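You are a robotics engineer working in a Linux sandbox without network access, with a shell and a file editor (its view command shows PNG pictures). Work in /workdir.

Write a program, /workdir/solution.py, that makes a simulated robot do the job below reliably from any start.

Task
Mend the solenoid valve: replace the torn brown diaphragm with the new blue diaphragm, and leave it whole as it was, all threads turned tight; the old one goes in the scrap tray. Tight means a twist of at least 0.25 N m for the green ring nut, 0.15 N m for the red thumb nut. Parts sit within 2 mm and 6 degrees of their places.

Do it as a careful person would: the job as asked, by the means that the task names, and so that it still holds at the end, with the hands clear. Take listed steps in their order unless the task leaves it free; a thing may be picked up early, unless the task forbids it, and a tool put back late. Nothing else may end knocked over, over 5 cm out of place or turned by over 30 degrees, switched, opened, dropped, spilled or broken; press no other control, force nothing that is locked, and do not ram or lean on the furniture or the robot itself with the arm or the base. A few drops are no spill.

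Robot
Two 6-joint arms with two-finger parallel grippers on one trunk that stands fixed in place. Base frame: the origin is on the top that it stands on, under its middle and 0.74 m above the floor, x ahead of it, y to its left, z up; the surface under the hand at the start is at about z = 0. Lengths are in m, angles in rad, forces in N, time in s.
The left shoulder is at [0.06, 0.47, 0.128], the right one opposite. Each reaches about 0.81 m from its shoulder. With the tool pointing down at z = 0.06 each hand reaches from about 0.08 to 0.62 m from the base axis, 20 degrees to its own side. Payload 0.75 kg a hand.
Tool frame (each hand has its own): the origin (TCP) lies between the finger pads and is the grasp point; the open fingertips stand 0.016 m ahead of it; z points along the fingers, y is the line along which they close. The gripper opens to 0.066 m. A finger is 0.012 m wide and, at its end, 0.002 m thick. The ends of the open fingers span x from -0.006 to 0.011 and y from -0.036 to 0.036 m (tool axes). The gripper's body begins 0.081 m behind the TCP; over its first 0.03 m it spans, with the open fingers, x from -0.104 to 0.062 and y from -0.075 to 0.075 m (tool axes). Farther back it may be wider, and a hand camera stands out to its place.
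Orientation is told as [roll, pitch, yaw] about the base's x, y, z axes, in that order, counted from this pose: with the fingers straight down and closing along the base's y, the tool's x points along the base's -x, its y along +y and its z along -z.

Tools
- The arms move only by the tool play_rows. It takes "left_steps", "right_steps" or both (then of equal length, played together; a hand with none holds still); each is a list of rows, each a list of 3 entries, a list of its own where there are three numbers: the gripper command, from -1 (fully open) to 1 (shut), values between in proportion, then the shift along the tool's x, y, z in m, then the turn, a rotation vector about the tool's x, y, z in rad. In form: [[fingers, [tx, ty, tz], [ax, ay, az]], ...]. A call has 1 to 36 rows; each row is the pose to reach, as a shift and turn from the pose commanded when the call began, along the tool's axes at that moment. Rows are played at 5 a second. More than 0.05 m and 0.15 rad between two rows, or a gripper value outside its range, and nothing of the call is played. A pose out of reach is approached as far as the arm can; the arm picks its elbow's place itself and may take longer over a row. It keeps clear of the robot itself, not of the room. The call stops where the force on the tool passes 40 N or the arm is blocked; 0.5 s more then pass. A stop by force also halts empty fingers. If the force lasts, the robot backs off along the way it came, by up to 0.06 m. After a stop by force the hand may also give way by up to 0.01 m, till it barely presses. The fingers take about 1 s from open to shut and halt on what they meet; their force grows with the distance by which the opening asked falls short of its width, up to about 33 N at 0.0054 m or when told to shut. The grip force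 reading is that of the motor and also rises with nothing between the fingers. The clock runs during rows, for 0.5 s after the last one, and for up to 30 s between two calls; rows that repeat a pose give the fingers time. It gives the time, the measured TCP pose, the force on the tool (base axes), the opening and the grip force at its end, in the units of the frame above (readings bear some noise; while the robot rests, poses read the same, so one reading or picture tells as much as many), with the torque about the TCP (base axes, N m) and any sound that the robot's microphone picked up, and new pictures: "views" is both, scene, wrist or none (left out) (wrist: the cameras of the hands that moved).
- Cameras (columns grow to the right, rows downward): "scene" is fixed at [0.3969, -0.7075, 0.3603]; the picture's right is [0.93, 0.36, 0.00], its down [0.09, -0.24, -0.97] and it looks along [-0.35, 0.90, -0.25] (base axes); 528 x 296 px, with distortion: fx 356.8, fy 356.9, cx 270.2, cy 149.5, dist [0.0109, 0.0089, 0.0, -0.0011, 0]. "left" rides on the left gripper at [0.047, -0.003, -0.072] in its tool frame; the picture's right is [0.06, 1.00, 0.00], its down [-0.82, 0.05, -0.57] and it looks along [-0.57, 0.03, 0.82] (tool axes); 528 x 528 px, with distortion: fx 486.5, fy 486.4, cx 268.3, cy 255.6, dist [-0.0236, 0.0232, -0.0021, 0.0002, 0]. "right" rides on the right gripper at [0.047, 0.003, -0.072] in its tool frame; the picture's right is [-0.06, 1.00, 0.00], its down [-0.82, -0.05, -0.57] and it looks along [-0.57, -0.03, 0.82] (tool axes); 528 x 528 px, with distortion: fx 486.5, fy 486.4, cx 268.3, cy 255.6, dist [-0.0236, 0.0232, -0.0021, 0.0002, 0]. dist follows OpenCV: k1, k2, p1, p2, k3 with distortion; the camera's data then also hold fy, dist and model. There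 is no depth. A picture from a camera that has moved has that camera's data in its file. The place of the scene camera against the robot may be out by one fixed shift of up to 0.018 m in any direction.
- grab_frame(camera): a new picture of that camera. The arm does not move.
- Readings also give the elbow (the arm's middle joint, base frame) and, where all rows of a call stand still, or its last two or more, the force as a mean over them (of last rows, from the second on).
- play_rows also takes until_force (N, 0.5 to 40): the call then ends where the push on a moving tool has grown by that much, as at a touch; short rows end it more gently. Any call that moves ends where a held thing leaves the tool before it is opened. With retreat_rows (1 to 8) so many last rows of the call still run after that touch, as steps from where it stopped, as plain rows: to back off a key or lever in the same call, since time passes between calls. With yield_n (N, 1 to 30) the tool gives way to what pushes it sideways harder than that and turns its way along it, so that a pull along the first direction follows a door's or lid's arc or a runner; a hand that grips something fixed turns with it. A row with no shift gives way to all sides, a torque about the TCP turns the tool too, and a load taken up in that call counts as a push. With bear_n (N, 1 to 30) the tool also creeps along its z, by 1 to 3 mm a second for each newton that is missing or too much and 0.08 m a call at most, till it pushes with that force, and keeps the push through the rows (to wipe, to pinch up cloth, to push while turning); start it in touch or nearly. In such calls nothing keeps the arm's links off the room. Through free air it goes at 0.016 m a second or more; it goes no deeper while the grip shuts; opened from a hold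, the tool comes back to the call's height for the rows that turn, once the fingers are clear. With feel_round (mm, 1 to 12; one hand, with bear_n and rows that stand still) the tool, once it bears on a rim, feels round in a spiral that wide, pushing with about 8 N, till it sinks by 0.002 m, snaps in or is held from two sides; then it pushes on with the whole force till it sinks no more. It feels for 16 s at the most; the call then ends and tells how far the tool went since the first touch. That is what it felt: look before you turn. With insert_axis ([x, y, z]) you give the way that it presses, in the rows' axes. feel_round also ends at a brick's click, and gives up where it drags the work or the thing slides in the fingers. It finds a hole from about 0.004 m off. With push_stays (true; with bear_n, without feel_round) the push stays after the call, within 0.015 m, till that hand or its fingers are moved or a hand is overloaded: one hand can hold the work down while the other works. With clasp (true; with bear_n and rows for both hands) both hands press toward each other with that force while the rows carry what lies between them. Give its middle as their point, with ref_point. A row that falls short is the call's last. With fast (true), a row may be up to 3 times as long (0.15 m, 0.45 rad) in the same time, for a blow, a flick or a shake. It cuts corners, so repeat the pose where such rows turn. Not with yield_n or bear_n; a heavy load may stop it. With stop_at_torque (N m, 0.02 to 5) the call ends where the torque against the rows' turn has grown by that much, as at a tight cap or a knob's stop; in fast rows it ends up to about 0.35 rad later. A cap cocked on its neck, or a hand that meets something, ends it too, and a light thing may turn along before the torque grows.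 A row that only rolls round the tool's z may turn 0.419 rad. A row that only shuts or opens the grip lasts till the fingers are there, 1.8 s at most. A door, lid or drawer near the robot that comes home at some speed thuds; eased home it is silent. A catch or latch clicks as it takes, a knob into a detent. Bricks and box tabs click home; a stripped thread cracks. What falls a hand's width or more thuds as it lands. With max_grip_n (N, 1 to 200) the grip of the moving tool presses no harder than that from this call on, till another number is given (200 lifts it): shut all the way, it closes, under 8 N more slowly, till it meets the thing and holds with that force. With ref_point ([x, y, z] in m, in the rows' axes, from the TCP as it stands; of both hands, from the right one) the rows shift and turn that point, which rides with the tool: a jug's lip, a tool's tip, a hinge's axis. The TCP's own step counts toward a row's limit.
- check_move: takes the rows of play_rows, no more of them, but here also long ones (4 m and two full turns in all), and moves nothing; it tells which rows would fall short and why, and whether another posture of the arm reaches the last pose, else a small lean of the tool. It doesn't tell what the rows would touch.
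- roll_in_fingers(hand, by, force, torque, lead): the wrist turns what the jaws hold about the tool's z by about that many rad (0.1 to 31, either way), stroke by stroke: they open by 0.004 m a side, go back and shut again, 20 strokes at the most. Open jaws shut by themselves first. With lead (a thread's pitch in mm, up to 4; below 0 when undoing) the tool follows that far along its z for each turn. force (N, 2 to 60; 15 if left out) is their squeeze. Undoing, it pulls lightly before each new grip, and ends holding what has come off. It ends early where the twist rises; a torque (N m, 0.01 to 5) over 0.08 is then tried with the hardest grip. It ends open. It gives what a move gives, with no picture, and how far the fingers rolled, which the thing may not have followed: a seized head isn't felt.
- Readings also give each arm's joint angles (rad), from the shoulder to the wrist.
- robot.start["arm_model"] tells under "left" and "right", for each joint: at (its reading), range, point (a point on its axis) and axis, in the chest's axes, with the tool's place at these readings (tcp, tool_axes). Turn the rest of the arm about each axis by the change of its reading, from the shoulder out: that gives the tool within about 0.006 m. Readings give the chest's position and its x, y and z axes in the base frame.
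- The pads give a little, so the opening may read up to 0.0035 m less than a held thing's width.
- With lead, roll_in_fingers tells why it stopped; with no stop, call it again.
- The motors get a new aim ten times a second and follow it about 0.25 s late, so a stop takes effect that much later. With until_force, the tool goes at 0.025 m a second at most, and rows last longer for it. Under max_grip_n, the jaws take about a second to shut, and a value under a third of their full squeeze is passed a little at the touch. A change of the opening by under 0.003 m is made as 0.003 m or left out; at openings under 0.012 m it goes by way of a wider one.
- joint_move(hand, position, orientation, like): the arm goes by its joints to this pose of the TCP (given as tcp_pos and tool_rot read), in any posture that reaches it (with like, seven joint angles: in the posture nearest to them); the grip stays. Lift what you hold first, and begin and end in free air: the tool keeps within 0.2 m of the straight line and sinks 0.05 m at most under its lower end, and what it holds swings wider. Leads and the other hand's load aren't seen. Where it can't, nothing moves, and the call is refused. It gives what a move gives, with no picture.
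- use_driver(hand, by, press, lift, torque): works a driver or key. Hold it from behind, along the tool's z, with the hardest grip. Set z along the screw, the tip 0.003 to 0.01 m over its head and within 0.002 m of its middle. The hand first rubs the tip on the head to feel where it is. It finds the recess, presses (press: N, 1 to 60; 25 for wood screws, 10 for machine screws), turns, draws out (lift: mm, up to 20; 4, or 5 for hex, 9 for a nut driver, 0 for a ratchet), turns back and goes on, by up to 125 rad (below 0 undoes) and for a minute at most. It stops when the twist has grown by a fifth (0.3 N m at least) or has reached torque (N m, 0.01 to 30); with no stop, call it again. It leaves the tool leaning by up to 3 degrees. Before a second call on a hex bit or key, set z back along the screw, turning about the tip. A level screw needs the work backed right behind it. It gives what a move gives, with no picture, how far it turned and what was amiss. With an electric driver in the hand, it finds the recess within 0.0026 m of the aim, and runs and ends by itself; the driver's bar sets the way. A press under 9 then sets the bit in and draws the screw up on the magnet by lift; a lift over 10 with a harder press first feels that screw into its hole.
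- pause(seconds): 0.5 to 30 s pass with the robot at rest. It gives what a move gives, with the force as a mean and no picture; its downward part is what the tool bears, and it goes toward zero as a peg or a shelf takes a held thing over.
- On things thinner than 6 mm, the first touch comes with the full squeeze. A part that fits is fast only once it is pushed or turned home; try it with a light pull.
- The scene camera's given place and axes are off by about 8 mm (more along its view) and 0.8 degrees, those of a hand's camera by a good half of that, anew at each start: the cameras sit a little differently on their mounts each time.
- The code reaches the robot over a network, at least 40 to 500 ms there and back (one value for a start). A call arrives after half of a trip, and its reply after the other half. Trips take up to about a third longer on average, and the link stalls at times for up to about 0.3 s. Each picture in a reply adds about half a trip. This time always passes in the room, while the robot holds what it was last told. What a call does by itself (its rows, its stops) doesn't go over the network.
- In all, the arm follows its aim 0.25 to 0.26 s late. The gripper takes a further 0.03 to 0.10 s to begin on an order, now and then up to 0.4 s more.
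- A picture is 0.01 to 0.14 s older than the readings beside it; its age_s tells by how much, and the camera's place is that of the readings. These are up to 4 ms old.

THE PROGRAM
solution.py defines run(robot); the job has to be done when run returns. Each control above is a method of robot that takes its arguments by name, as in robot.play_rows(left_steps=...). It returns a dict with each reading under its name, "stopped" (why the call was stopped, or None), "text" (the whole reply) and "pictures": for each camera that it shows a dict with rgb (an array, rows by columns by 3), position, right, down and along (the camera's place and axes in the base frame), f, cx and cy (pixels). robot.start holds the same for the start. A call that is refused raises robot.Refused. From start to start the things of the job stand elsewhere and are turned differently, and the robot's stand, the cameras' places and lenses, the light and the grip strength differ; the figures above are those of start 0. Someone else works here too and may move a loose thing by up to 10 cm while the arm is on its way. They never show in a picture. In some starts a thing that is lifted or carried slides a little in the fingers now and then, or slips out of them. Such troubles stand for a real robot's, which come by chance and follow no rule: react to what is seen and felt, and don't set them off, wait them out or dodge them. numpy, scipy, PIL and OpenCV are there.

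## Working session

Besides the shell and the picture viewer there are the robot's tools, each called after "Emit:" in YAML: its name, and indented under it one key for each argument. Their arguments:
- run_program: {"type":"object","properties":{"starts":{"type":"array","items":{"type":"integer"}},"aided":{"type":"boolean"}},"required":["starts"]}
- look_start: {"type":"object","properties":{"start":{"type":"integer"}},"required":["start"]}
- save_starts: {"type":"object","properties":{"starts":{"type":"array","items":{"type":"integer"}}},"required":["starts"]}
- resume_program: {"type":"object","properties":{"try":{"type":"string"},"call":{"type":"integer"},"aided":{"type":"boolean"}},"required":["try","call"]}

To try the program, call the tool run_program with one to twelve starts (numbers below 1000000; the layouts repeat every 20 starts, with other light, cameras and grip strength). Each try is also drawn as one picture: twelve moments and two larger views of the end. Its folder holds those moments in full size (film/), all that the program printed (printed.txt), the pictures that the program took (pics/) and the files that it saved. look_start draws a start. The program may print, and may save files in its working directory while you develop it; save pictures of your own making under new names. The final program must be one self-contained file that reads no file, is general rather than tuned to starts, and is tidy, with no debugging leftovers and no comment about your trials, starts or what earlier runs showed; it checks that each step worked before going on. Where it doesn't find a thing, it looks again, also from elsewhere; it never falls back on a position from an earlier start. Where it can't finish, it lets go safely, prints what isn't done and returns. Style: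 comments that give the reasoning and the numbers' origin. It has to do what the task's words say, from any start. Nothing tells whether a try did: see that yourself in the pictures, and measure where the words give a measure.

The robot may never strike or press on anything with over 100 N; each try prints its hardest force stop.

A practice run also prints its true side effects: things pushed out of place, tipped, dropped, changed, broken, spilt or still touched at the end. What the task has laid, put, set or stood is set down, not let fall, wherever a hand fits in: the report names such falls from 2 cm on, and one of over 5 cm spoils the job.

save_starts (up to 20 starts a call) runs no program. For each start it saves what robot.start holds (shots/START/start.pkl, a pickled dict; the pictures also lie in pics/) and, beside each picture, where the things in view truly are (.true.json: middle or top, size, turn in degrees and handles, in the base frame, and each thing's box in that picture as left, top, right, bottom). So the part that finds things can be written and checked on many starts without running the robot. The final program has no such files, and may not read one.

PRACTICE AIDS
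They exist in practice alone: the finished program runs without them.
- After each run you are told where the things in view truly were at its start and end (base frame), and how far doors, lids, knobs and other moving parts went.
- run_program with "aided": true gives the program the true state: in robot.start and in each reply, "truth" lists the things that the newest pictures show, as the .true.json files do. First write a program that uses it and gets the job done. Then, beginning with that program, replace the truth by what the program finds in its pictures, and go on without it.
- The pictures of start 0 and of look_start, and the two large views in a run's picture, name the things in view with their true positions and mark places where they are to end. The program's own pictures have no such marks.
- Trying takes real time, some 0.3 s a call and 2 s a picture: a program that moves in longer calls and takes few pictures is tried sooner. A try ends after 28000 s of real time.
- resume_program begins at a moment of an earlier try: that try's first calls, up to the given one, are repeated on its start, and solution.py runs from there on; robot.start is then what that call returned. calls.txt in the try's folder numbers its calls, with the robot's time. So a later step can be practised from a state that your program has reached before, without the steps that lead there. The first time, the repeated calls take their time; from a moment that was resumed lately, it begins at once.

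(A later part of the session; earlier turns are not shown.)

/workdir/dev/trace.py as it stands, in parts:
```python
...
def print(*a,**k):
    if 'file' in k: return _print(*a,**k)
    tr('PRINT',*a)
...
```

View /workdir/tmp/a.png

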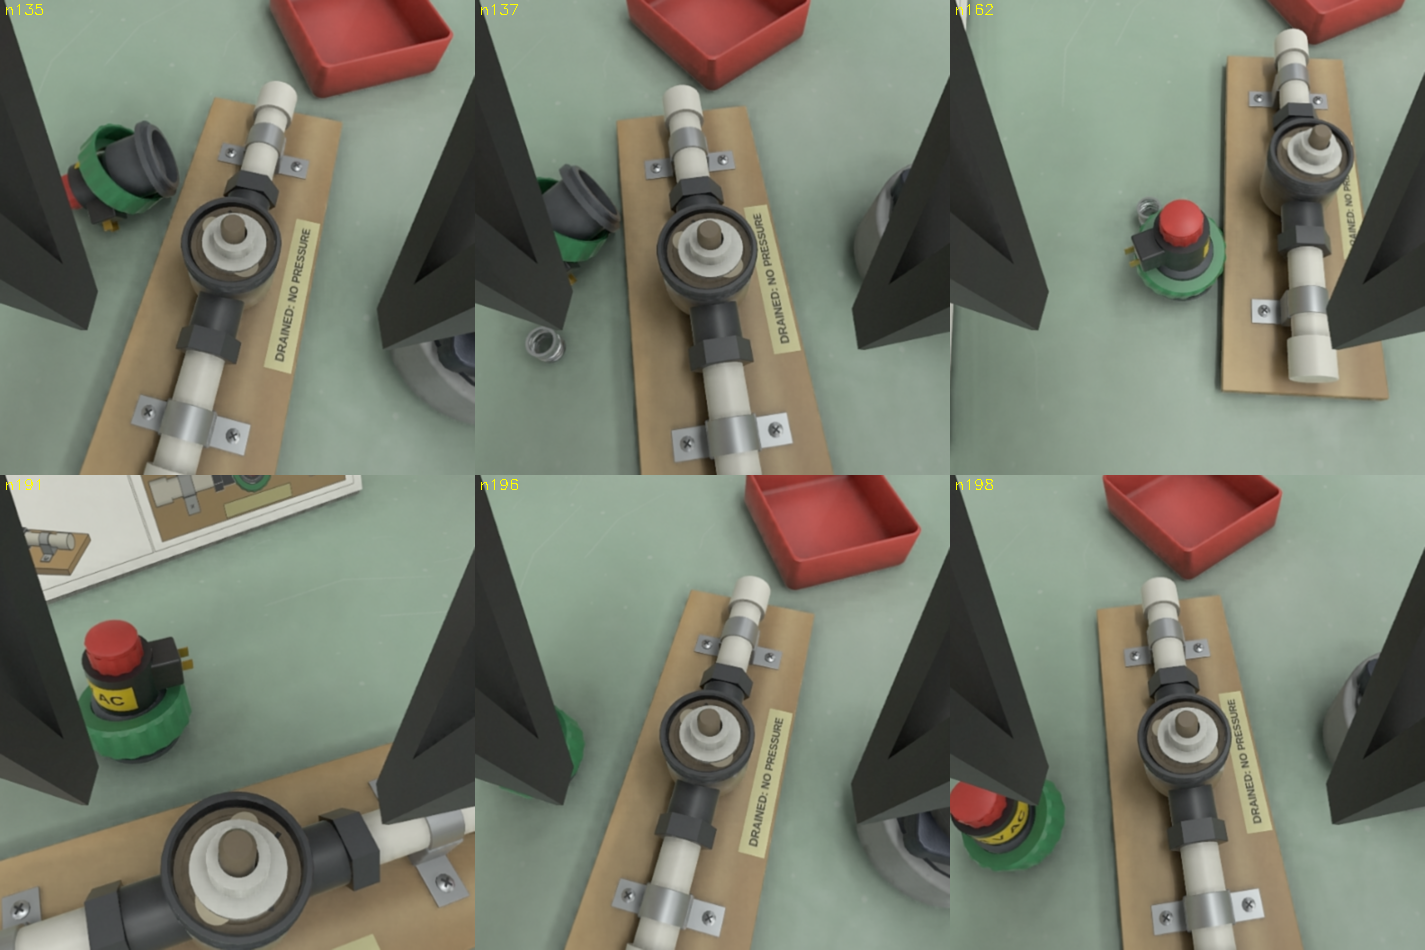

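```bash
cd /workdir && cat > dev/margins.py <<'E'
import re,glob,sys,numpy as np
R={}
for f in sorted(sum((glob.glob('/workdir/runs/%s*/trace.txt'%a) for a in sys.argv[1:]),[])):
    step=sub=''
    for l in open(f):
        m=re.match(r'\d+ == (\w+) ?(.*?) t \d',l)
        if m:
            sub=m[1]
            if m[1] in('undo_ring','park','scrap','fit_in','do_up_ring','do_up_thumb_nut'): step=m[1]+' '+m[2].split(' ')[-1]
        if 'PRINT drop' in l: break
        m=re.match(r'(\d+)  measure (.*) (True|False) #(\d+) ([\d.]+)/(\d+)',l)
        if m: R.setdefault((step,sub,m[2]),[]).append((float(m[5]),f[14:17]+'_'+f.split('start')[1][:3]+'#'+m[4]))
        m=re.match(r'(\d+)  regard #(\d+) ([\d.]+)/(\d+)',l)
        if m: R.setdefault((step,sub,'regard'),[]).append((float(m[3]),f[14:17]+'_'+f.split('start')[1][:3]+'#'+m[2]))
for k,v in R.items():
    v.sort(); print('%-58s n=%3d med %.2f low:'%(' | '.join(k),len(v),v[len(v)//2][0]),' '.join('%.2f(%s)'%x for x in v[:2]),' '.join('%.2f'%x[0] for x in v[2:6]))
E
python3 dev/margins.py 039 055 060 062
```

```text
undo_ring  | undo_ring | green ring nut                    n=693 med 0.60 low: 0.40(039_128#30) 0.40(062_167#90) 0.41 0.43 0.43 0.44
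undo_ring  | undo_ring | valve head                        n=644 med 0.59 low: 0.26(062_167#301) 0.31(062_167#258) 0.31 0.33 0.34 0.34
park head | pick | valve head                              n= 43 med 0.83 low: 0.77(062_165#48) 0.79(055_144#48) 0.80 0.80 0.81 0.81
park head | set_down | regard                              n= 38 med 0.75 low: 0.47(055_144#57) 0.65(055_142#48) 0.65 0.68 0.68 0.68
park head | set_down | valve head                          n= 37 med 0.85 low: 0.71(060_155#51) 0.72(055_127#51) 0.76 0.77 0.78 0.78
park spring | pick | spring                                n= 41 med 0.97 low: 0.65(062_175#54) 0.67(060_155#117) 0.73 0.78 0.79 0.79
park spring | set_down | regard                            n= 38 med 0.89 low: 0.66(055_127#55) 0.69(039_127#52) 0.78 0.78 0.80 0.81
park spring | set_down | spring                            n= 38 med 0.93 low: 0.47(055_149#55) 0.50(055_146#54) 0.58 0.60 0.63 0.64
park plate | pick | white backing plate                    n= 38 med 0.99 low: 0.90(062_166#95) 0.97(062_166#89) 0.98 0.98 0.99 0.99
park plate | set_down | regard                             n= 37 med 0.84 low: 0.78(060_155#58) 0.78(060_160#57) 0.78 0.78 0.80 0.80
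park plate | set_down | white backing plate                n= 37 med 0.92 low: 0.85(055_146#58) 0.88(060_156#60) 0.89 0.89 0.89 0.90
scrap  | pick | torn brown diaphragm                       n= 51 med 1.00 low: 0.00(039_130#66) 0.57(062_166#61) 0.58 0.61 0.72 0.73
scrap  | pick | scrap tray                                 n= 34 med 0.91 low: 0.74(039_127#62) 0.80(060_152#79) 0.81 0.83 0.83 0.83
scrap  | set_down | regard                                 n= 48 med 0.87 low: 0.75(039_125#67) 0.76(055_145#67) 0.82 0.83 0.83 0.83
scrap  | set_down | scrap tray                             n= 34 med 0.89 low: 0.71(060_155#81) 0.72(055_141#69) 0.75 0.79 0.84 0.85
scrap  | set_down | torn brown diaphragm                   n= 34 med 0.97 low: 0.88(055_145#76) 0.89(055_127#69) 0.91 0.92 0.93 0.93
fit_in diaphragm | pick | new blue diaphragm               n= 39 med 1.00 low: 0.00(055_127#70) 0.00(060_154#92) 0.60 0.98 0.99 0.99
fit_in diaphragm | insert | regard                         n= 80 med 0.89 low: 0.71(062_166#69) 0.76(055_146#68) 0.80 0.80 0.82 0.83
fit_in diaphragm | insert | new blue diaphragm             n= 35 med 0.75 low: 0.42(055_151#75) 0.49(055_151#84) 0.53 0.60 0.61 0.61
fit_in plate | pick | white backing plate                  n= 35 med 0.92 low: 0.00(039_138#82) 0.84(055_146#74) 0.87 0.89 0.89 0.89
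fit_in plate | insert | regard                             n= 76 med 0.97 low: 0.77(060_160#92) 0.78(060_155#94) 0.79 0.82 0.84 0.84
fit_in plate | insert | white backing plate                n= 34 med 0.91 low: 0.73(055_108#92) 0.76(055_151#93) 0.77 0.77 0.85 0.86
fit_in spring | pick | spring                              n= 41 med 0.92 low: 0.00(039_120#88) 0.00(039_124#97) 0.00 0.52 0.56 0.58
fit_in spring | insert | regard                            n= 80 med 0.91 low: 0.69(039_127#86) 0.70(055_145#98) 0.75 0.77 0.78 0.80
fit_in spring | insert | spring                            n= 34 med 0.93 low: 0.69(055_146#91) 0.73(060_155#109) 0.75 0.82 0.84 0.85
fit_in head | pick | valve head                            n= 36 med 0.85 low: 0.75(055_127#102) 0.75(060_155#126) 0.76 0.76 0.76 0.79
fit_in head | insert | regard                              n= 71 med 0.74 low: 0.60(055_148#110) 0.61(055_148#106) 0.61 0.62 0.62 0.63
fit_in head | insert | valve head                          n= 33 med 0.90 low: 0.69(039_128#111) 0.72(055_141#106) 0.79 0.82 0.83 0.83
do_up_ring  | do_up_ring | green ring nut                  n=396 med 0.58 low: 0.40(039_122#136) 0.40(039_126#110) 0.41 0.41 0.42 0.42
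do_up_ring  | do_up_ring | valve head                      n=363 med 0.75 low: 0.27(039_127#139) 0.28(039_127#118) 0.28 0.29 0.29 0.29
do_up_thumb_nut  | do_up_thumb_nut | valve head            n= 33 med 0.92 low: 0.76(039_128#151) 0.77(055_141#146) 0.78 0.82 0.83 0.83
fit_in head | set_down | regard                            n=  2 med 0.84 low: 0.81(039_121#99) 0.84(060_159#122) 
fit_in diaphragm | set_down | regard                       n=  2 med 0.86 low: 0.84(060_149#85) 0.86(055_149#71) 
fit_in spring | fit_in | white backing plate               n=  1 med 0.91 low: 0.91(055_149#91) 
fit_in spring | find | white backing plate                 n=  2 med 0.94 low: 0.94(055_149#127) 0.94(055_149#215) 
park spring | set_down | white backing plate               n=  2 med 0.93 low: 0.89(060_155#116) 0.93(060_154#129) 
park spring | insert | regard                              n=  4 med 0.94 low: 0.85(060_154#132) 0.93(060_155#119) 0.94 0.98
park spring | insert | spring                              n=  2 med 0.92 low: 0.85(060_155#124) 0.92(060_154#137) 
fit_in head | fit_in | spring                              n=  1 med 0.97 low: 0.97(060_159#125) 
park plate | set_down | new blue diaphragm                 n=  1 med 0.70 low: 0.70(062_166#94) 
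park plate | insert | regard                               n=  2 med 0.98 low: 0.86(062_166#97) 0.98(062_166#99) 
park plate | insert | white backing plate                  n=  1 med 0.97 low: 0.97(062_166#102) 
```

```bash
cd /workdir && ls . src dev && wc -l src/*.py && cat src/h_job.py
```

```text
.:
__pycache__
dev
mk
mka
mkd
pics
runs
shots
sm
solution.py
src
start0
tmp
tv

dev:
an1.py
an2.py
an3.py
base.py
cal1.py
cal2.py
cal3.py
cal4.py
cal5.py
cal6.py
cal7.py
cl.py
drop.py
dropall.py
ds.py
dsp.py
e1.py
e10.py
e11.py
e12.py
e13.py
e14.py
e15.py
e16.py
e17.py
e18.py
e19.py
e2.py
e20.py
e3.py
e4.py
e5.py
e6.py
e7.py
e8.py
e9.py
ed.py
fp.py
fs.py
fs2.py
fv.py
gf.py
hd.py
lay.py
log.py
main.py
mapv.py
margins.py
mont.py
moved.py
piv.py
plot.py
rdrop.py
rp.py
slides.py
sp.py
sp2.py
sp3.py
spot.py
sps.py
sq.py
sq2.py
sv1.py
sv2.py
sv3.py
t.py
tp.py
tq.py
trace.py
tt.py
views.py
viz.py
zoom.py

src:
a_geom.py
b_shape.py
c_fit.py
c_search.py
d_models.py
e_arm.py
f_hand.py
g_world.py
h_job.py
   89 src/a_geom.py
  123 src/b_shape.py
  148 src/c_fit.py
  120 src/c_search.py
  108 src/d_models.py
  131 src/e_arm.py
  155 src/f_hand.py
  163 src/g_world.py
  657 src/h_job.py
 1694 total
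# ----------------------------------------------------------------------------
# Looking, taking and setting down
# ----------------------------------------------------------------------------

# Arguments of Hand.overlook: where an idle hand waits, five views that cover its side of the table,
# and five in between for a second look.
REST = (160, 20, 65)
FIRST_VIEWS = ((160, 30, 70), (170, 80, 70), (350, 82, 65), (350, 58, 65), (350, 34, 65))
MORE_VIEWS = ((130, 55, 78), (150, 100, 75), (290, 95, 60), (270, 68, 55), (270, 45, 60))

THUMB_NUT_WIDTH = 23.4  # as the opening reads
TALLEST = 280  # the TCP's height for passing over unknown things; the leaflet is 266 mm tall

# Points on the open fingers, around the gripper's body (with 5 mm to spare) and on the wrist.
GRIPPER = np.vstack([make_fingers(FULL_OPENING).points[::8], make_fingers(40).points[::8],
                     np.mgrid[-109:67:10j, -80:80:9j, -126:-76:3j].reshape(3, -1).T,
                     np.mgrid[-45:45:2j, -40:40:5j, -240:-140:6j].reshape(3, -1).T])


def leaning(point, yaw, side, angle, tilt=0.0, bank=0.0):
    """The tool pose with the pads at a point that leans by `angle` toward `yaw`, its camera up (`side` 0) or down.

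    `bank` turns it about an axis that leans the same way by `tilt`.
    """
    turn = pitched(tilt) @ spun(bank) @ pitched(angle - tilt) @ spun(side * np.pi) @ DOWN
    return pose(point, (0, 0, yaw)) @ turn @ pose((-2, 0, -6))


class Handling:
    """Moves that any step needs. Only one hand is out at a time, so the arms cannot meet."""

    def __init__(self, robot):
        self.world = World(robot)
        self.hand = self.world.hands[0]

    def withdraw(self):
        self.travel(self.hand.overlook(*REST))

    def use(self, hand):
        if hand is not self.hand:
            self.withdraw()
        self.hand = hand

    def level(self):
        """The TCP's height for passing over everything known."""
        world = self.world
        top = max(64, *(apply(thing.place, thing.shape.points)[:, 2].max() for thing in world.placed()))
        return top + self.hand.hang() + 18

    def travel(self, goal):
        """Goes up, across and down. The way across bends aside from unknown things."""
        hand, here = self.hand, self.hand.aim()
        near = apart(here, goal) < 20 and np.linalg.norm(rotvec(inverse(here) @ goal)) < 0.2
        level = max(here[2, 3], goal[2, 3]) if near else self.level()
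        first, last = (raised(max(level - T[2, 3], 0)) @ T for T in (here, goal))
        # Halfway the wrist is as its joints would be, so that it turns the right way round.
        halfway = hand.pose_at((hand.joints_for(first) + hand.joints_for(last)) / 2, hand.errors)

        def via(bend):
            return pose((first + last)[:3, 3] / 2 + bend * np.cross(UP, (last - first)[:3, 3]), halfway[:3, :3])

        def cost(bend):
            way = [blend(end, via(bend), share) for end in (first, last) for share in (0.3, 0.6, 0.9)]
            return (sum(max(15 - self.world.elbow_room(T), 0) for T in way if T[2, 3] < TALLEST)
                    + 60 * abs(bend) + 10 * max(20 - hand.reserve(via(bend)), 0))

        hand.move(first, via(min((0, -0.15, 0.15, -0.3, 0.3), key=cost)), last, goal)

    def look(self, goal=None):
        if goal is not None:
            self.travel(goal)
        shot = Shot(self.hand)
        self.world.calibrate(shot)
        return shot

    def sweep(self, views):
        """Pictures from above, with both hands."""
        shots = []
        for hand in self.world.hands:
            self.use(hand)
            own = []
            for view in views:
                hand.move(hand.overlook(*view), speed=250.0)
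                own.append(Shot(hand))
            # Most of the ground between the arms is bare table, which gives the camera's white balance.
            ground = GROUND[(abs(GROUND[..., 0] - 180) < 120) & (abs(GROUND[..., 1]) < 400)][None]
            pixels = [shot.project(apply(inverse(shot.view()[1]), ground)) for shot in own]
            colours = np.vstack([shot.sample(at)[shot.inside(at)] for shot, at in zip(own, pixels)])
            odd = np.linalg.norm(tone(colours) - np.median(tone(colours), 0), axis=1)
            gains = PALETTE[STUFF["table"]] / colours[odd <= np.quantile(odd, 0.33)].mean(0)
            hand.gains = hand.gains * gains
            for shot in own:
                shot.rgb *= gains
            shots += own
        return shots

    def survey(self):
        """Finds the valve, the tray, the new diaphragm and the bare table."""
        world = self.world
        for hand in world.hands:
            hand.arm.jump(hand.arm.joints)
            hand.move(raised(max(320 - hand.aim()[2, 3], 0)) @ hand.aim(), hand.overlook(*REST))
        whole = Thing("valve", joined([(world.bench, np.eye(4)), (world.ring.shape, world.ring.place),
                                       (world.head.shape, world.head.place)]), "green", 68)
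        shots, seen_by = [], set()
        for views in (FIRST_VIEWS, MORE_VIEWS):
            for shot in self.sweep(views):
                shots.append(shot)
                fit = Canvas(shot.view()).search(whole)
                if fit and fit.good(0.7, 150):
                    if not seen_by:
                        world.state[:3] = *fit.pose[:2, 3], heading(fit.pose)
                    if world.calibrate(shot, whole.shape, fit.pose):
                        seen_by.add(shot.hand)
            canvases = [Canvas(shot.view(world.scene(shot, [world.tray, world.new]))) for shot in shots if seen_by]
            for thing in (world.tray, world.new):
                fits = [fit for fit in (canvas.search(thing) for canvas in canvases) if fit]
                if fits:
                    world.note(thing, max(fits, key=lambda fit: fit.score ** 3 * fit.count).pose)
            if len(seen_by) == 2 and len(world.placed()) == len(world.things):
                return world.chart(shots)
        missing = [thing.name for thing in world.things if thing.place is None] if len(seen_by) == 2 else ["valve"]
        raise Trouble("not found: " + ", ".join(missing))

    def view_from_above(self, point, distance, swing=0.0, steep=False):
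        """A picture of a point, by the hand that is out unless only the other one gets there."""
        views = [(hand, hand.viewing(point, distance, hand.facing + swing + turn, (78 if steep else 65) * DEG), abs(turn))
                 for hand in ([self.hand] if self.hand.held else self.world.hands) for turn in (0, 0.5, -0.5, 1, -1)]
        hand, T, _ = min(views, key=lambda view: self.drawback(*view[:2]) + 20 * view[2] + 60 * (view[0] is not self.hand))
        self.use(hand)
        return self.look(raised(max(self.level() - T[2, 3], 0)) @ T)

    def search_around(self, point):
        """Pictures, taken as they are asked for: first around a point, then of the whole table."""
        for swing in (0, 1.1, -1.1):
            yield self.view_from_above(np.r_[point[:2], 0], 320, swing)
        for hand in [self.hand] if self.hand.held else self.world.hands:
            for view in FIRST_VIEWS + MORE_VIEWS:
                self.use(hand)
                yield self.look(hand.overlook(*view))

    def find(self, thing):
        """Looks for a thing that has been lost. What shows in a picture is checked in a closer one."""
        world, near = self.world, self.hand.pose()
        world.slide_ring(thing, 4)
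        if thing is not world.tray and apart(near, world.valve()) < 60:
            thing.place = raised((thing.seat + thing.entry) / 2)
            shots = [self.view_from_above(world.pose_of(thing)[:3, 3], 230, swing) for swing in (0.7, -0.7)]
            if world.measure(thing, shots, 3, 8, 0.15, score=0.65):
                return
            thing.place = None
        for shot in self.search_around(near[:3, 3]):
            T = world.spot(thing, shot)
            for swing in (0, 1.1, -1.1) if T is not None else ():
                middle, distance = apply(T, (0, 0, thing.height / 2)), 160 + max(2 * thing.radius, 1.6 * thing.height)
                closer = world.spot(thing, self.view_from_above(middle, distance, swing, steep=thing is world.spring))
                if closer is not None and apart(closer, T) < 25:
                    return world.rest(thing, closer)
        raise Trouble(f"the {thing.name} is not to be found")

    def drawback(self, hand, T, part=None):
        """How bad a tool pose is, roughly in mm.

        It counts if the gripper is near unknown things, at the end of its reach, in a thing other than `part`,
        or at the robot's trunk, which is 90 mm across.
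        """
        points = apply(T, GRIPPER)
        return (max(-self.world.elbow_room(T), 0) + 10 * max(20 - hand.reserve(T), 0)
                + 3 * self.world.buried(points, [part]) + 2 * max(50 - np.hypot(*points.T[:2]).min(), 0))

    def pointing_down(self, point, part=None):
        """A fingers-down pose at a point, turned as the arm likes it best unless something is in the way."""
        hand = self.hand

        def cost(yaw):
            return (8 * abs(wrap(yaw - 0.75 * hand.facing)) + abs(wrap(yaw - heading(hand.aim() @ DOWN)))
                    + self.drawback(hand, downward(point, yaw), part))

        # Looking along the pipe, the camera would see white and grey parts against white and grey.
        yaws = heading(self.world.valve()) + np.array([45, 68, 90, 112, 135, -45, -68, -90, -112, -135]) * DEG
        return downward(point, min(yaws, key=cost))

    def grasp(self, part):
        """The tool pose in which a standing part is gripped; the pads' middle is 10 mm beyond the TCP."""
        hand, T = self.hand, self.world.pose_of(part)
        point = apply(T, (0, 0, part.hold - 10)) + 10 * UP
        if part is not self.world.head:
            return self.pointing_down(point, part)
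        # The coil is gripped across its plug, the way round that suits this hand at the valve,
        # and a little off that where the wrist would be at its stop.
        yaw = heading(T) + np.pi * (np.cos(heading(self.world.valve()) - hand.facing) < 0)
        return max((downward(point, yaw + off) for off in (0, 0.4, -0.4)), key=lambda T: hand.reserve(T) > 20)

    def pick(self, part):
        hand, world = self.hand, self.world
        hand.open_to(FULL_OPENING)
        on_valve = world.on_valve(part)
        for _ in range(3):
            above = raised(45) @ self.grasp(part)
            if not world.measure(part, [self.look(above)], *((1, 1, 0.01) if on_valve else (5, 2.5, 0.01))):
                part.place = None
                raise Trouble(f"the {part.name} had moved")
            if apart(above, self.grasp(part)) < 8:
                break
        hand.open_to(part.width + 26)
        hand.settle(self.grasp(part))
        hand.open_to(0)
        if abs(hand.arm.width - part.width) > 3.5:
            raise Trouble(f"the fingers missed the {part.name}")
        # Shutting has brought the part into the fingers' middle plane.
        hand.held, hand.in_hand = part, inverse(hand.pose()) @ world.pose_of(part)
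        hand.in_hand[1, 3] = 0
        part.place = None
        world.slide_ring(part, -5)
        hand.shift((0, 0, 22 if on_valve else 12), 25.0)
        if hand.miss(hand.aim())[2] < -9:
            hand.shift((0, 0, -22))
            self.release()
            raise Trouble(f"the {part.name} is stuck")

    def regard(self):
        """Measures how the held part sits, and tells whether it could."""
        hand, shot = self.hand, self.look()
        square = pose((0, 0, 12)) @ DOWN
        # Gripped rubber is squashed as a whole like its 12 mm stem, by up to 15 %; the pads give 1.4 mm.
        squash = np.clip((hand.arm.width + 1.4) / 12, 0.85, 1)
        shape = joined([(hand.held.shape, np.diag([1, squash, 1, 1]) @ inverse(square) @ hand.in_hand)])
        views = [shot.view(self.world.scene(shot, [hand.held]))]
        # Between flat pads it can slide in x and z and swing about y. That is believed if it fits clearly better.
        fit = fit_shape(shape, shot.tool() @ square, [0.7, 0.2, 1, 0.005, 0.006, 0.03], views, (12, 4))
        slid = fit_shape(shape, shot.tool() @ square, [2, 0.2, 3, 0.005, 0.06, 0.03], views, (40, 12, 4))
        if slid.good(max(fit.score + (0.2 if hand.held is self.world.spring else 0.05), 0.6)):
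            fit = slid
        if fit.good(0.5):
            hand.in_hand = inverse(shot.tool()) @ fit.pose @ inverse(square) @ hand.in_hand
        return fit.good(0.5)

    def holding_at(self, foot):
        """The tool pose in which the held part stands upright with its foot at a point."""
        hand, world = self.hand, self.world
        if hand.askew():
            return self.pointing_down(foot + hand.hang() * UP)
        if hand.held is world.head:
            return pose(foot, (0, 0, heading(world.valve()))) @ inverse(hand.in_hand)
        yaw = heading(self.pointing_down(foot + 20 * UP)) - heading(inverse(hand.in_hand))
        return pose(foot, (0, 0, yaw)) @ inverse(hand.in_hand)

    def press(self, goal):
        """Goes straight down to 2 mm beyond `goal` (some 3 N). Tells whether nothing held it up on the way."""
        hand = self.hand
        height = hand.miss(goal)[2]
        while height > -2:
            step = min(4.5, height + 2.01)
            height -= step
            hand.shift((0, 0, -step))
            if hand.miss(goal)[2] > max(height + 3.5, 2.5):
                return False
        return True

    def release(self):
        hand = self.hand
        part, hand.held = hand.held, None
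        if not hand.askew():
            self.world.rest(part, hand.pose() @ hand.in_hand)
        # With the push still on, the fingertips would drop onto the part's flange and drag it aside.
        hand.arm.play([raised(2.5) @ hand.arm.command])
        hand.open_to(hand.arm.width + 16)
        hand.shift(-45 * hand.aim()[:3, 2], 60.0)
        hand.open_to(FULL_OPENING)

    def set_down(self, foot):
        self.travel(raised(36) @ self.holding_at(foot))
        self.regard()
< truncated lines 386-446 >
...; upright fingers clear it at the nut's very top.
        T, angle = self.world.pose_of(head), max(lean(head.place) - 112 * DEG, 0)
        self.straddle_fallen(head, head.height, [(0, angle), (1, angle + 10 * DEG)], 42)
        hand = self.hand
        for _ in range(4):
            hand.open_to(0, 10)
            excess = hand.arm.width - THUMB_NUT_WIDTH
            if abs(excess) < 1.5:
                break
            hand.open_to(42)
            hand.shift(2.5 * np.sign(excess) * unit(T[:3, 2] * [1, 1, 0]))
        else:
            raise Trouble("the fingers missed the thumb nut")
        self.lift_fallen(head, T)
        hand.in_hand = raised(head.heart + 6) @ DOWN
        self.world.slide_ring(head, -5)
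        goal = self.pointing_down(self.free_place([hand]) + (head.heart + 6) * UP)
        self.travel(raised(14) @ goal)
        hand.open_to(0, 3)
        # It is lowered until it bears, so that it doesn't drop even if it has not swung down.
        self.press(raised(-55) @ goal)
        self.release()

    def tip_up(self, part):
        """Grips a light fallen part with the hand leaning toward its top, and leans over the other way.

        The gripper's body clears the table at 38 degrees to its back, and at 48 to the camera's side.
        Where there is no room to lean, the part is only moved, to lie where there is.
        """
        T, turn = self.world.pose_of(part), max(lean(part.place) - part.rights, 0)
        leans = [(0, min(38 * DEG, turn)), (1, min(48 * DEG, turn)), (0, 0), (1, 0)]
        side, angle = self.straddle_fallen(part, part.heart, leans, 2 * part.radius + 20)
        hand, back = self.hand, angle - turn if angle else 0
        hand.open_to(0)
        self.lift_fallen(part, T)
        place = self.free_place([hand], 115) + part.heart * UP

        def cost(yaw):
            T = leaning(place, yaw, side, back or 38 * DEG)
            return self.drawback(hand, T) + self.drawback(hand, leaning(place, yaw, side, 0)) - 0.01 * hand.reserve(T)

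        yaw = min(np.arange(0, 360, 20) * DEG, key=cost)
        if cost(yaw) > 60:
            raise Trouble(f"there is no room to stand the {part.name} up")
        goal = leaning(place, yaw, side, back)
        place -= min(lowest(goal @ hand.in_hand, part.shape.points), lowest(goal, GRIPPER)) * UP
        self.travel(leaning(place + 50 * UP, yaw, side, 0))
        hand.settle(leaning(place, yaw, side, back), 1.5)
        self.release()
        hand.move(leaning(place + 80 * UP, yaw, side, 0))

    def insert(self):
        """Lowers the held part into the valve. Where it meets a rim, it tries again a little aside."""
        hand, world, part = self.hand, self.world, self.hand.held

        def goal(foot, attempt):
            return self.holding_at(apply(world.valve() @ spun(2.4 * attempt), (0.55 * np.sqrt(attempt), 0, foot)))

        # What slides down the stem is let go just short of its seat, so that it isn't pressed or dragged.
        depth = np.clip(part.entry - 8, part.seat, part.seat + 3)
        self.travel(goal(part.entry + 34, 0))
        for attempt in range(9):
            self.regard()
            for _ in range(3):
                hover = goal(part.entry + 4, attempt)
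                hand.settle(hover, 0.6)
                if not self.regard() or hand.askew():
                    raise Trouble(f"the {part.name} has shifted in the fingers")
                if np.hypot(*hand.miss(goal(0, attempt))[:2]) < 0.8:
                    break
            if self.press(goal(depth, attempt)):
                return self.release()
            hand.move(raised(30) @ hover, speed=50.0)
        raise Trouble(f"the {part.name} does not go in")

    def seated(self, part, turn=4 * DEG):
        """Looks whether a part has gone right down, with a margin to the 2 mm and 6 degrees that are allowed.

        Two pictures 50 degrees apart give its height to half a mm. Once it is down, it has under 2 mm of play.
        """
        hand, world = self.hand, self.world
        part.place = home = pose((0, 0, part.seat), (0, 0, heading(part.place)))
        middle = apply(world.pose_of(part), (0, 0, part.height / 2))
        # From the side one looks through the spring; only from above do its turns close up to an outline.
        first, *others = (raised(45) @ self.grasp(part) @ spun(swing) if part is world.spring else
                          hand.viewing(middle, 170, hand.facing + swing, 35 * DEG) for swing in (0, -50 * DEG, 50 * DEG))

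        def room(T):
            return min(world.elbow_room(T), hand.reserve(T))

        second, third = sorted(others, key=room, reverse=True)
        shots = [self.look(first)]
        for T in [second, third] if room(third) > 10 else [second]:
            shots.append(self.look(T))
            part.place = home
            if (world.measure(part, shots, 1, 1.5, 0.02, score=0.4) and apart(part.place, home) < 2
                    and abs(part.place[2, 3] - part.seat) < 1.7 and lean(part.place) < 4 * DEG
                    and (part is not world.head or abs(heading(part.place)) < turn)):
                return True
        return False


# ----------------------------------------------------------------------------
# The job
# ----------------------------------------------------------------------------

STROKE = 1.8  # rad; any longer and the fingers would meet the pins of the coil's plug
LEAD = 3.0 / (2 * np.pi)  # the ring nut's rise per rad


class Job(Handling):
    """The steps of the job. `hands` is in the order of preference; `troubled` tells that a step is being repeated."""

    def __init__(self, robot):
        super().__init__(robot)
        self.hands, self.troubled = self.world.hands, False

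    def reach(self, hand, T):
        """A hand's reserve over a pose, at the height of travel."""
        return hand.reserve(downward((*T[:2, 3], 130), hand.facing))

    def fetch(self, part, target):
        """Takes a part in a hand that also reaches the pose `target`, if need be by way of the table."""
        world = self.world
        for _ in range(4):
            if part.place is None:
                self.find(part)
            if lean(part.place) < 15 * DEG:
                break
            (self.swing_up if part is world.head else self.tip_up)(part)
            part.place = None
        else:
            raise Trouble(f"the {part.name} does not stay standing")
        source = world.pose_of(part)
        able = [hand for hand in self.hands if min(self.reach(hand, source), self.reach(hand, target)) > 20]
        if not able:
            self.use(max(self.hands, key=lambda hand: self.reach(hand, source)))
            self.pick(part)
            self.set_down(self.free_place(self.hands))
        self.use(able[0] if able else max(self.hands, key=lambda hand: self.reach(hand, target)))
        self.pick(part)

    def park(self, part):
        self.fetch(part, self.world.valve())
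        self.set_down(self.free_place([self.hand]))
        if not self.world.measure(part, [self.look()], 3, 2, 0.01):
            raise Trouble(f"the {part.name} does not stand where it was put")

    def fit_in(self, part):
        """Puts a part into the valve. After any trouble, the part that belongs under it is first checked again."""
        world = self.world
        if self.troubled and part is not world.new:
            if part.place is None:
                self.find(part)
            if world.on_valve(part):
                self.park(part)
            below = world.stack[world.stack.index(part) - 1]
            if not (world.on_valve(below) and self.seated(below)):
                self.fit_in(below)
        self.fetch(part, world.valve())
        self.insert()
        if not self.seated(part):
            raise Trouble(f"the {part.name} does not sit right")

    def scrap(self):
        world, tray, old = self.world, self.world.tray, self.world.old
        for thing in (tray, old):
            if thing.place is None:
                self.find(thing)
        if not world.in_tray(world.pose_of(old)[:3, 3]):
            self.fetch(old, world.pose_of(tray))
            if not world.measure(tray, [self.look(raised(150) @ self.holding_at(world.pose_of(tray)[:3, 3]))], 6, 2, 0.01):
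                tray.place = None
                self.find(tray)
            self.set_down(np.r_[world.pose_of(tray)[:2, 3], 4])
        shot = self.view_from_above(world.pose_of(tray)[:3, 3], 250)
        for thing in (tray, old):
            if not world.measure(thing, [shot], 5, 2, 0.01):
                thing.place = None
        if old.place is None or not world.in_tray(world.pose_of(old)[:3, 3]):
            raise Trouble("the torn diaphragm is not seen in the tray")

    def at_ring(self, turn):
        """The tool pose on the ring nut at the start of a stroke by `turn`, which is centred across the plug."""
        world = self.world
        yaw = self.hand.facing + wrap(2 * (heading(world.pose_of(world.head)) - self.hand.facing)) / 2
        return downward((*world.valve()[:2, 3], world.ring.place[2, 3] + world.ring.hold), yaw + turn / 2)

    def straddle_ring(self, turn):
        """Brings the open fingers down around the ring nut. They clear it by 3 mm, so it is viewed thrice first."""
        self.use(self.hands[0])
        hand, world = self.hand, self.world
        hand.open_to(FULL_OPENING)
        shots = [self.look(raised(height) @ self.at_ring(way)) for height, way in ((100, -turn), (100, turn), (52, turn))]
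        if not world.measure(world.ring, shots, 0.5, 3, 0.01):
            raise Trouble("the ring nut is not where it should be")
        hand.settle(raised(20) @ self.at_ring(turn))
        hand.shift((0, 0, -20))

    def stroke(self, turn, pace, **options):
        hand, ring = self.hand, self.world.ring
        hand.centre(self.at_ring(turn))
        hand.open_to(0)
        if abs(hand.arm.width - ring.width) > 3.5:
            raise Trouble("the fingers missed the ring nut")
        if turn > 0:
            hand.shift((0, 0, -LEAD * turn))
        return hand.arm.roll(turn, pace, **options)

    def back_stroke(self, turn):
        hand, world = self.hand, self.world
        hand.open_to(FULL_OPENING)
        hand.arm.roll(wrap(heading(hand.aim()) - heading(self.at_ring(turn))))
        shot = self.look()
        world.ring.place = raised(world.ring.place[2, 3] - LEAD * turn)
        world.measure(world.ring, [shot], 0.4, 1.5, 0.005, score=0.33)
        world.measure(world.head, [shot], 0.3, 0.3, 0.003)
        return world.ring.place[2, 3]

    def undo_ring(self):
        ring = self.world.ring
        self.straddle_ring(-STROKE)
        feet = []
        while len(feet) < 3 or np.mean(feet[-3:]) < ring.entry - 0.7 or min(feet[-3:]) < ring.entry - 1:
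            if len(feet) == 24:
                raise Trouble("the ring nut does not come off")
            self.stroke(-STROKE, 0.3)
            feet.append(self.back_stroke(-STROKE))
        self.hand.shift((0, 0, 80), 80.0)
        ring.place = None
        self.world.slide_ring(self.world.head, 4)

    def twist(self):
        return self.hand.arm.reply[self.hand.side + "_moment"][2]

    def tighten(self, goal, torque):
        """Grips a nut and turns it on in small steps, until it takes `torque`. Returns the most that it took."""
        hand = self.hand
        hand.centre(goal)
        idle = []
        for _ in range(4):
            hand.arm.roll(0.02)
            idle.append(self.twist())
        hand.open_to(0)
        taken = [0.0]
        for _ in range(30):
            hand.arm.roll(0.012)
            taken.append(self.twist() - np.mean(idle[1:]))
            if min(taken[-2:]) > torque:
                break
        hand.open_to(hand.arm.width + 20)
        print("tight", np.round(idle, 2), np.round(taken, 2))
        return np.minimum(taken[1:], taken[:-1]).max()

    def do_up_ring(self):
        world, ring = self.world, self.world.ring
        if ring.place is None:
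            world.head.shape, ring.place = make_head().shape, raised(ring.entry)
        self.straddle_ring(STROKE)
        early_stops = 0
        for _ in range(20):
            stopped = self.stroke(STROKE, 0.06, stop_at_torque=0.25)
            down = self.back_stroke(STROKE) < ring.seat + 2
            if stopped and down and self.tighten(self.at_ring(STROKE), 0.45) > 0.35:
                return self.hand.shift((0, 0, 95), 80.0)
            early_stops = early_stops + 1 if stopped and not down else 0
            if early_stops == 4:
                self.undo_ring()
                raise Trouble("the ring nut jammed on its thread")
        raise Trouble("the ring nut does not come tight")

    def do_up_thumb_nut(self):
        goal = raised(81.5 - self.world.head.hold) @ self.grasp(self.world.head)
        self.travel(raised(32) @ goal)
        self.hand.open_to(44)
        self.hand.settle(goal)
        taken = self.tighten(goal, 0.26)
        self.hand.shift((0, 0, 35), 80.0)
        if taken < 0.21:
            raise Trouble("the thumb nut is not tight yet")

    def inspect(self):
        if not self.seated(self.world.head, 6 * DEG):
            raise Trouble("the valve head does not sit as it did")

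    def prepare(self):
        """Ranks the hands: the first works on the valve. Where both could, it is the one by the new diaphragm."""
        world = self.world
        self.survey()
        self.hands = sorted(world.hands, key=lambda hand: -min(self.reach(hand, world.valve()), 50)
                            - 0.01 * self.reach(hand, world.pose_of(world.new)))

    def steps(self):
        stack = self.world.stack
        return [("find the things", self.prepare),
                ("undo the ring nut", self.undo_ring),
                *((f"take out the {part.name}", self.park, part) for part in stack[:0:-1]),
                ("put the torn diaphragm in the scrap tray", self.scrap),
                *((f"fit the {part.name}", self.fit_in, part) for part in stack),
                ("tighten the ring nut", self.do_up_ring),
                ("tighten the thumb nut", self.do_up_thumb_nut),
                ("check the work", self.inspect)]

    def persist(self, step, arguments, tries=6):
        """Does a step; after any trouble the hand is freed and the step begun anew. Tells whether it worked."""
        self.troubled = False
        for tried in range(tries + 1):
            try:
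                if self.troubled:
                    self.let_go()
                if tried < tries:
                    step(*arguments)
                    return True
            except Trouble as trouble:
                print(f"Trouble: {trouble}")
                self.troubled = True
        return False

    def run(self):
        steps = self.steps()
        while steps and self.persist(steps[0][1], steps[0][2:]):
            steps.pop(0)
        print("Not done: " + "; ".join(step[0] for step in steps) if steps else "The valve is mended.")
        self.persist(self.withdraw, (), 2)
```

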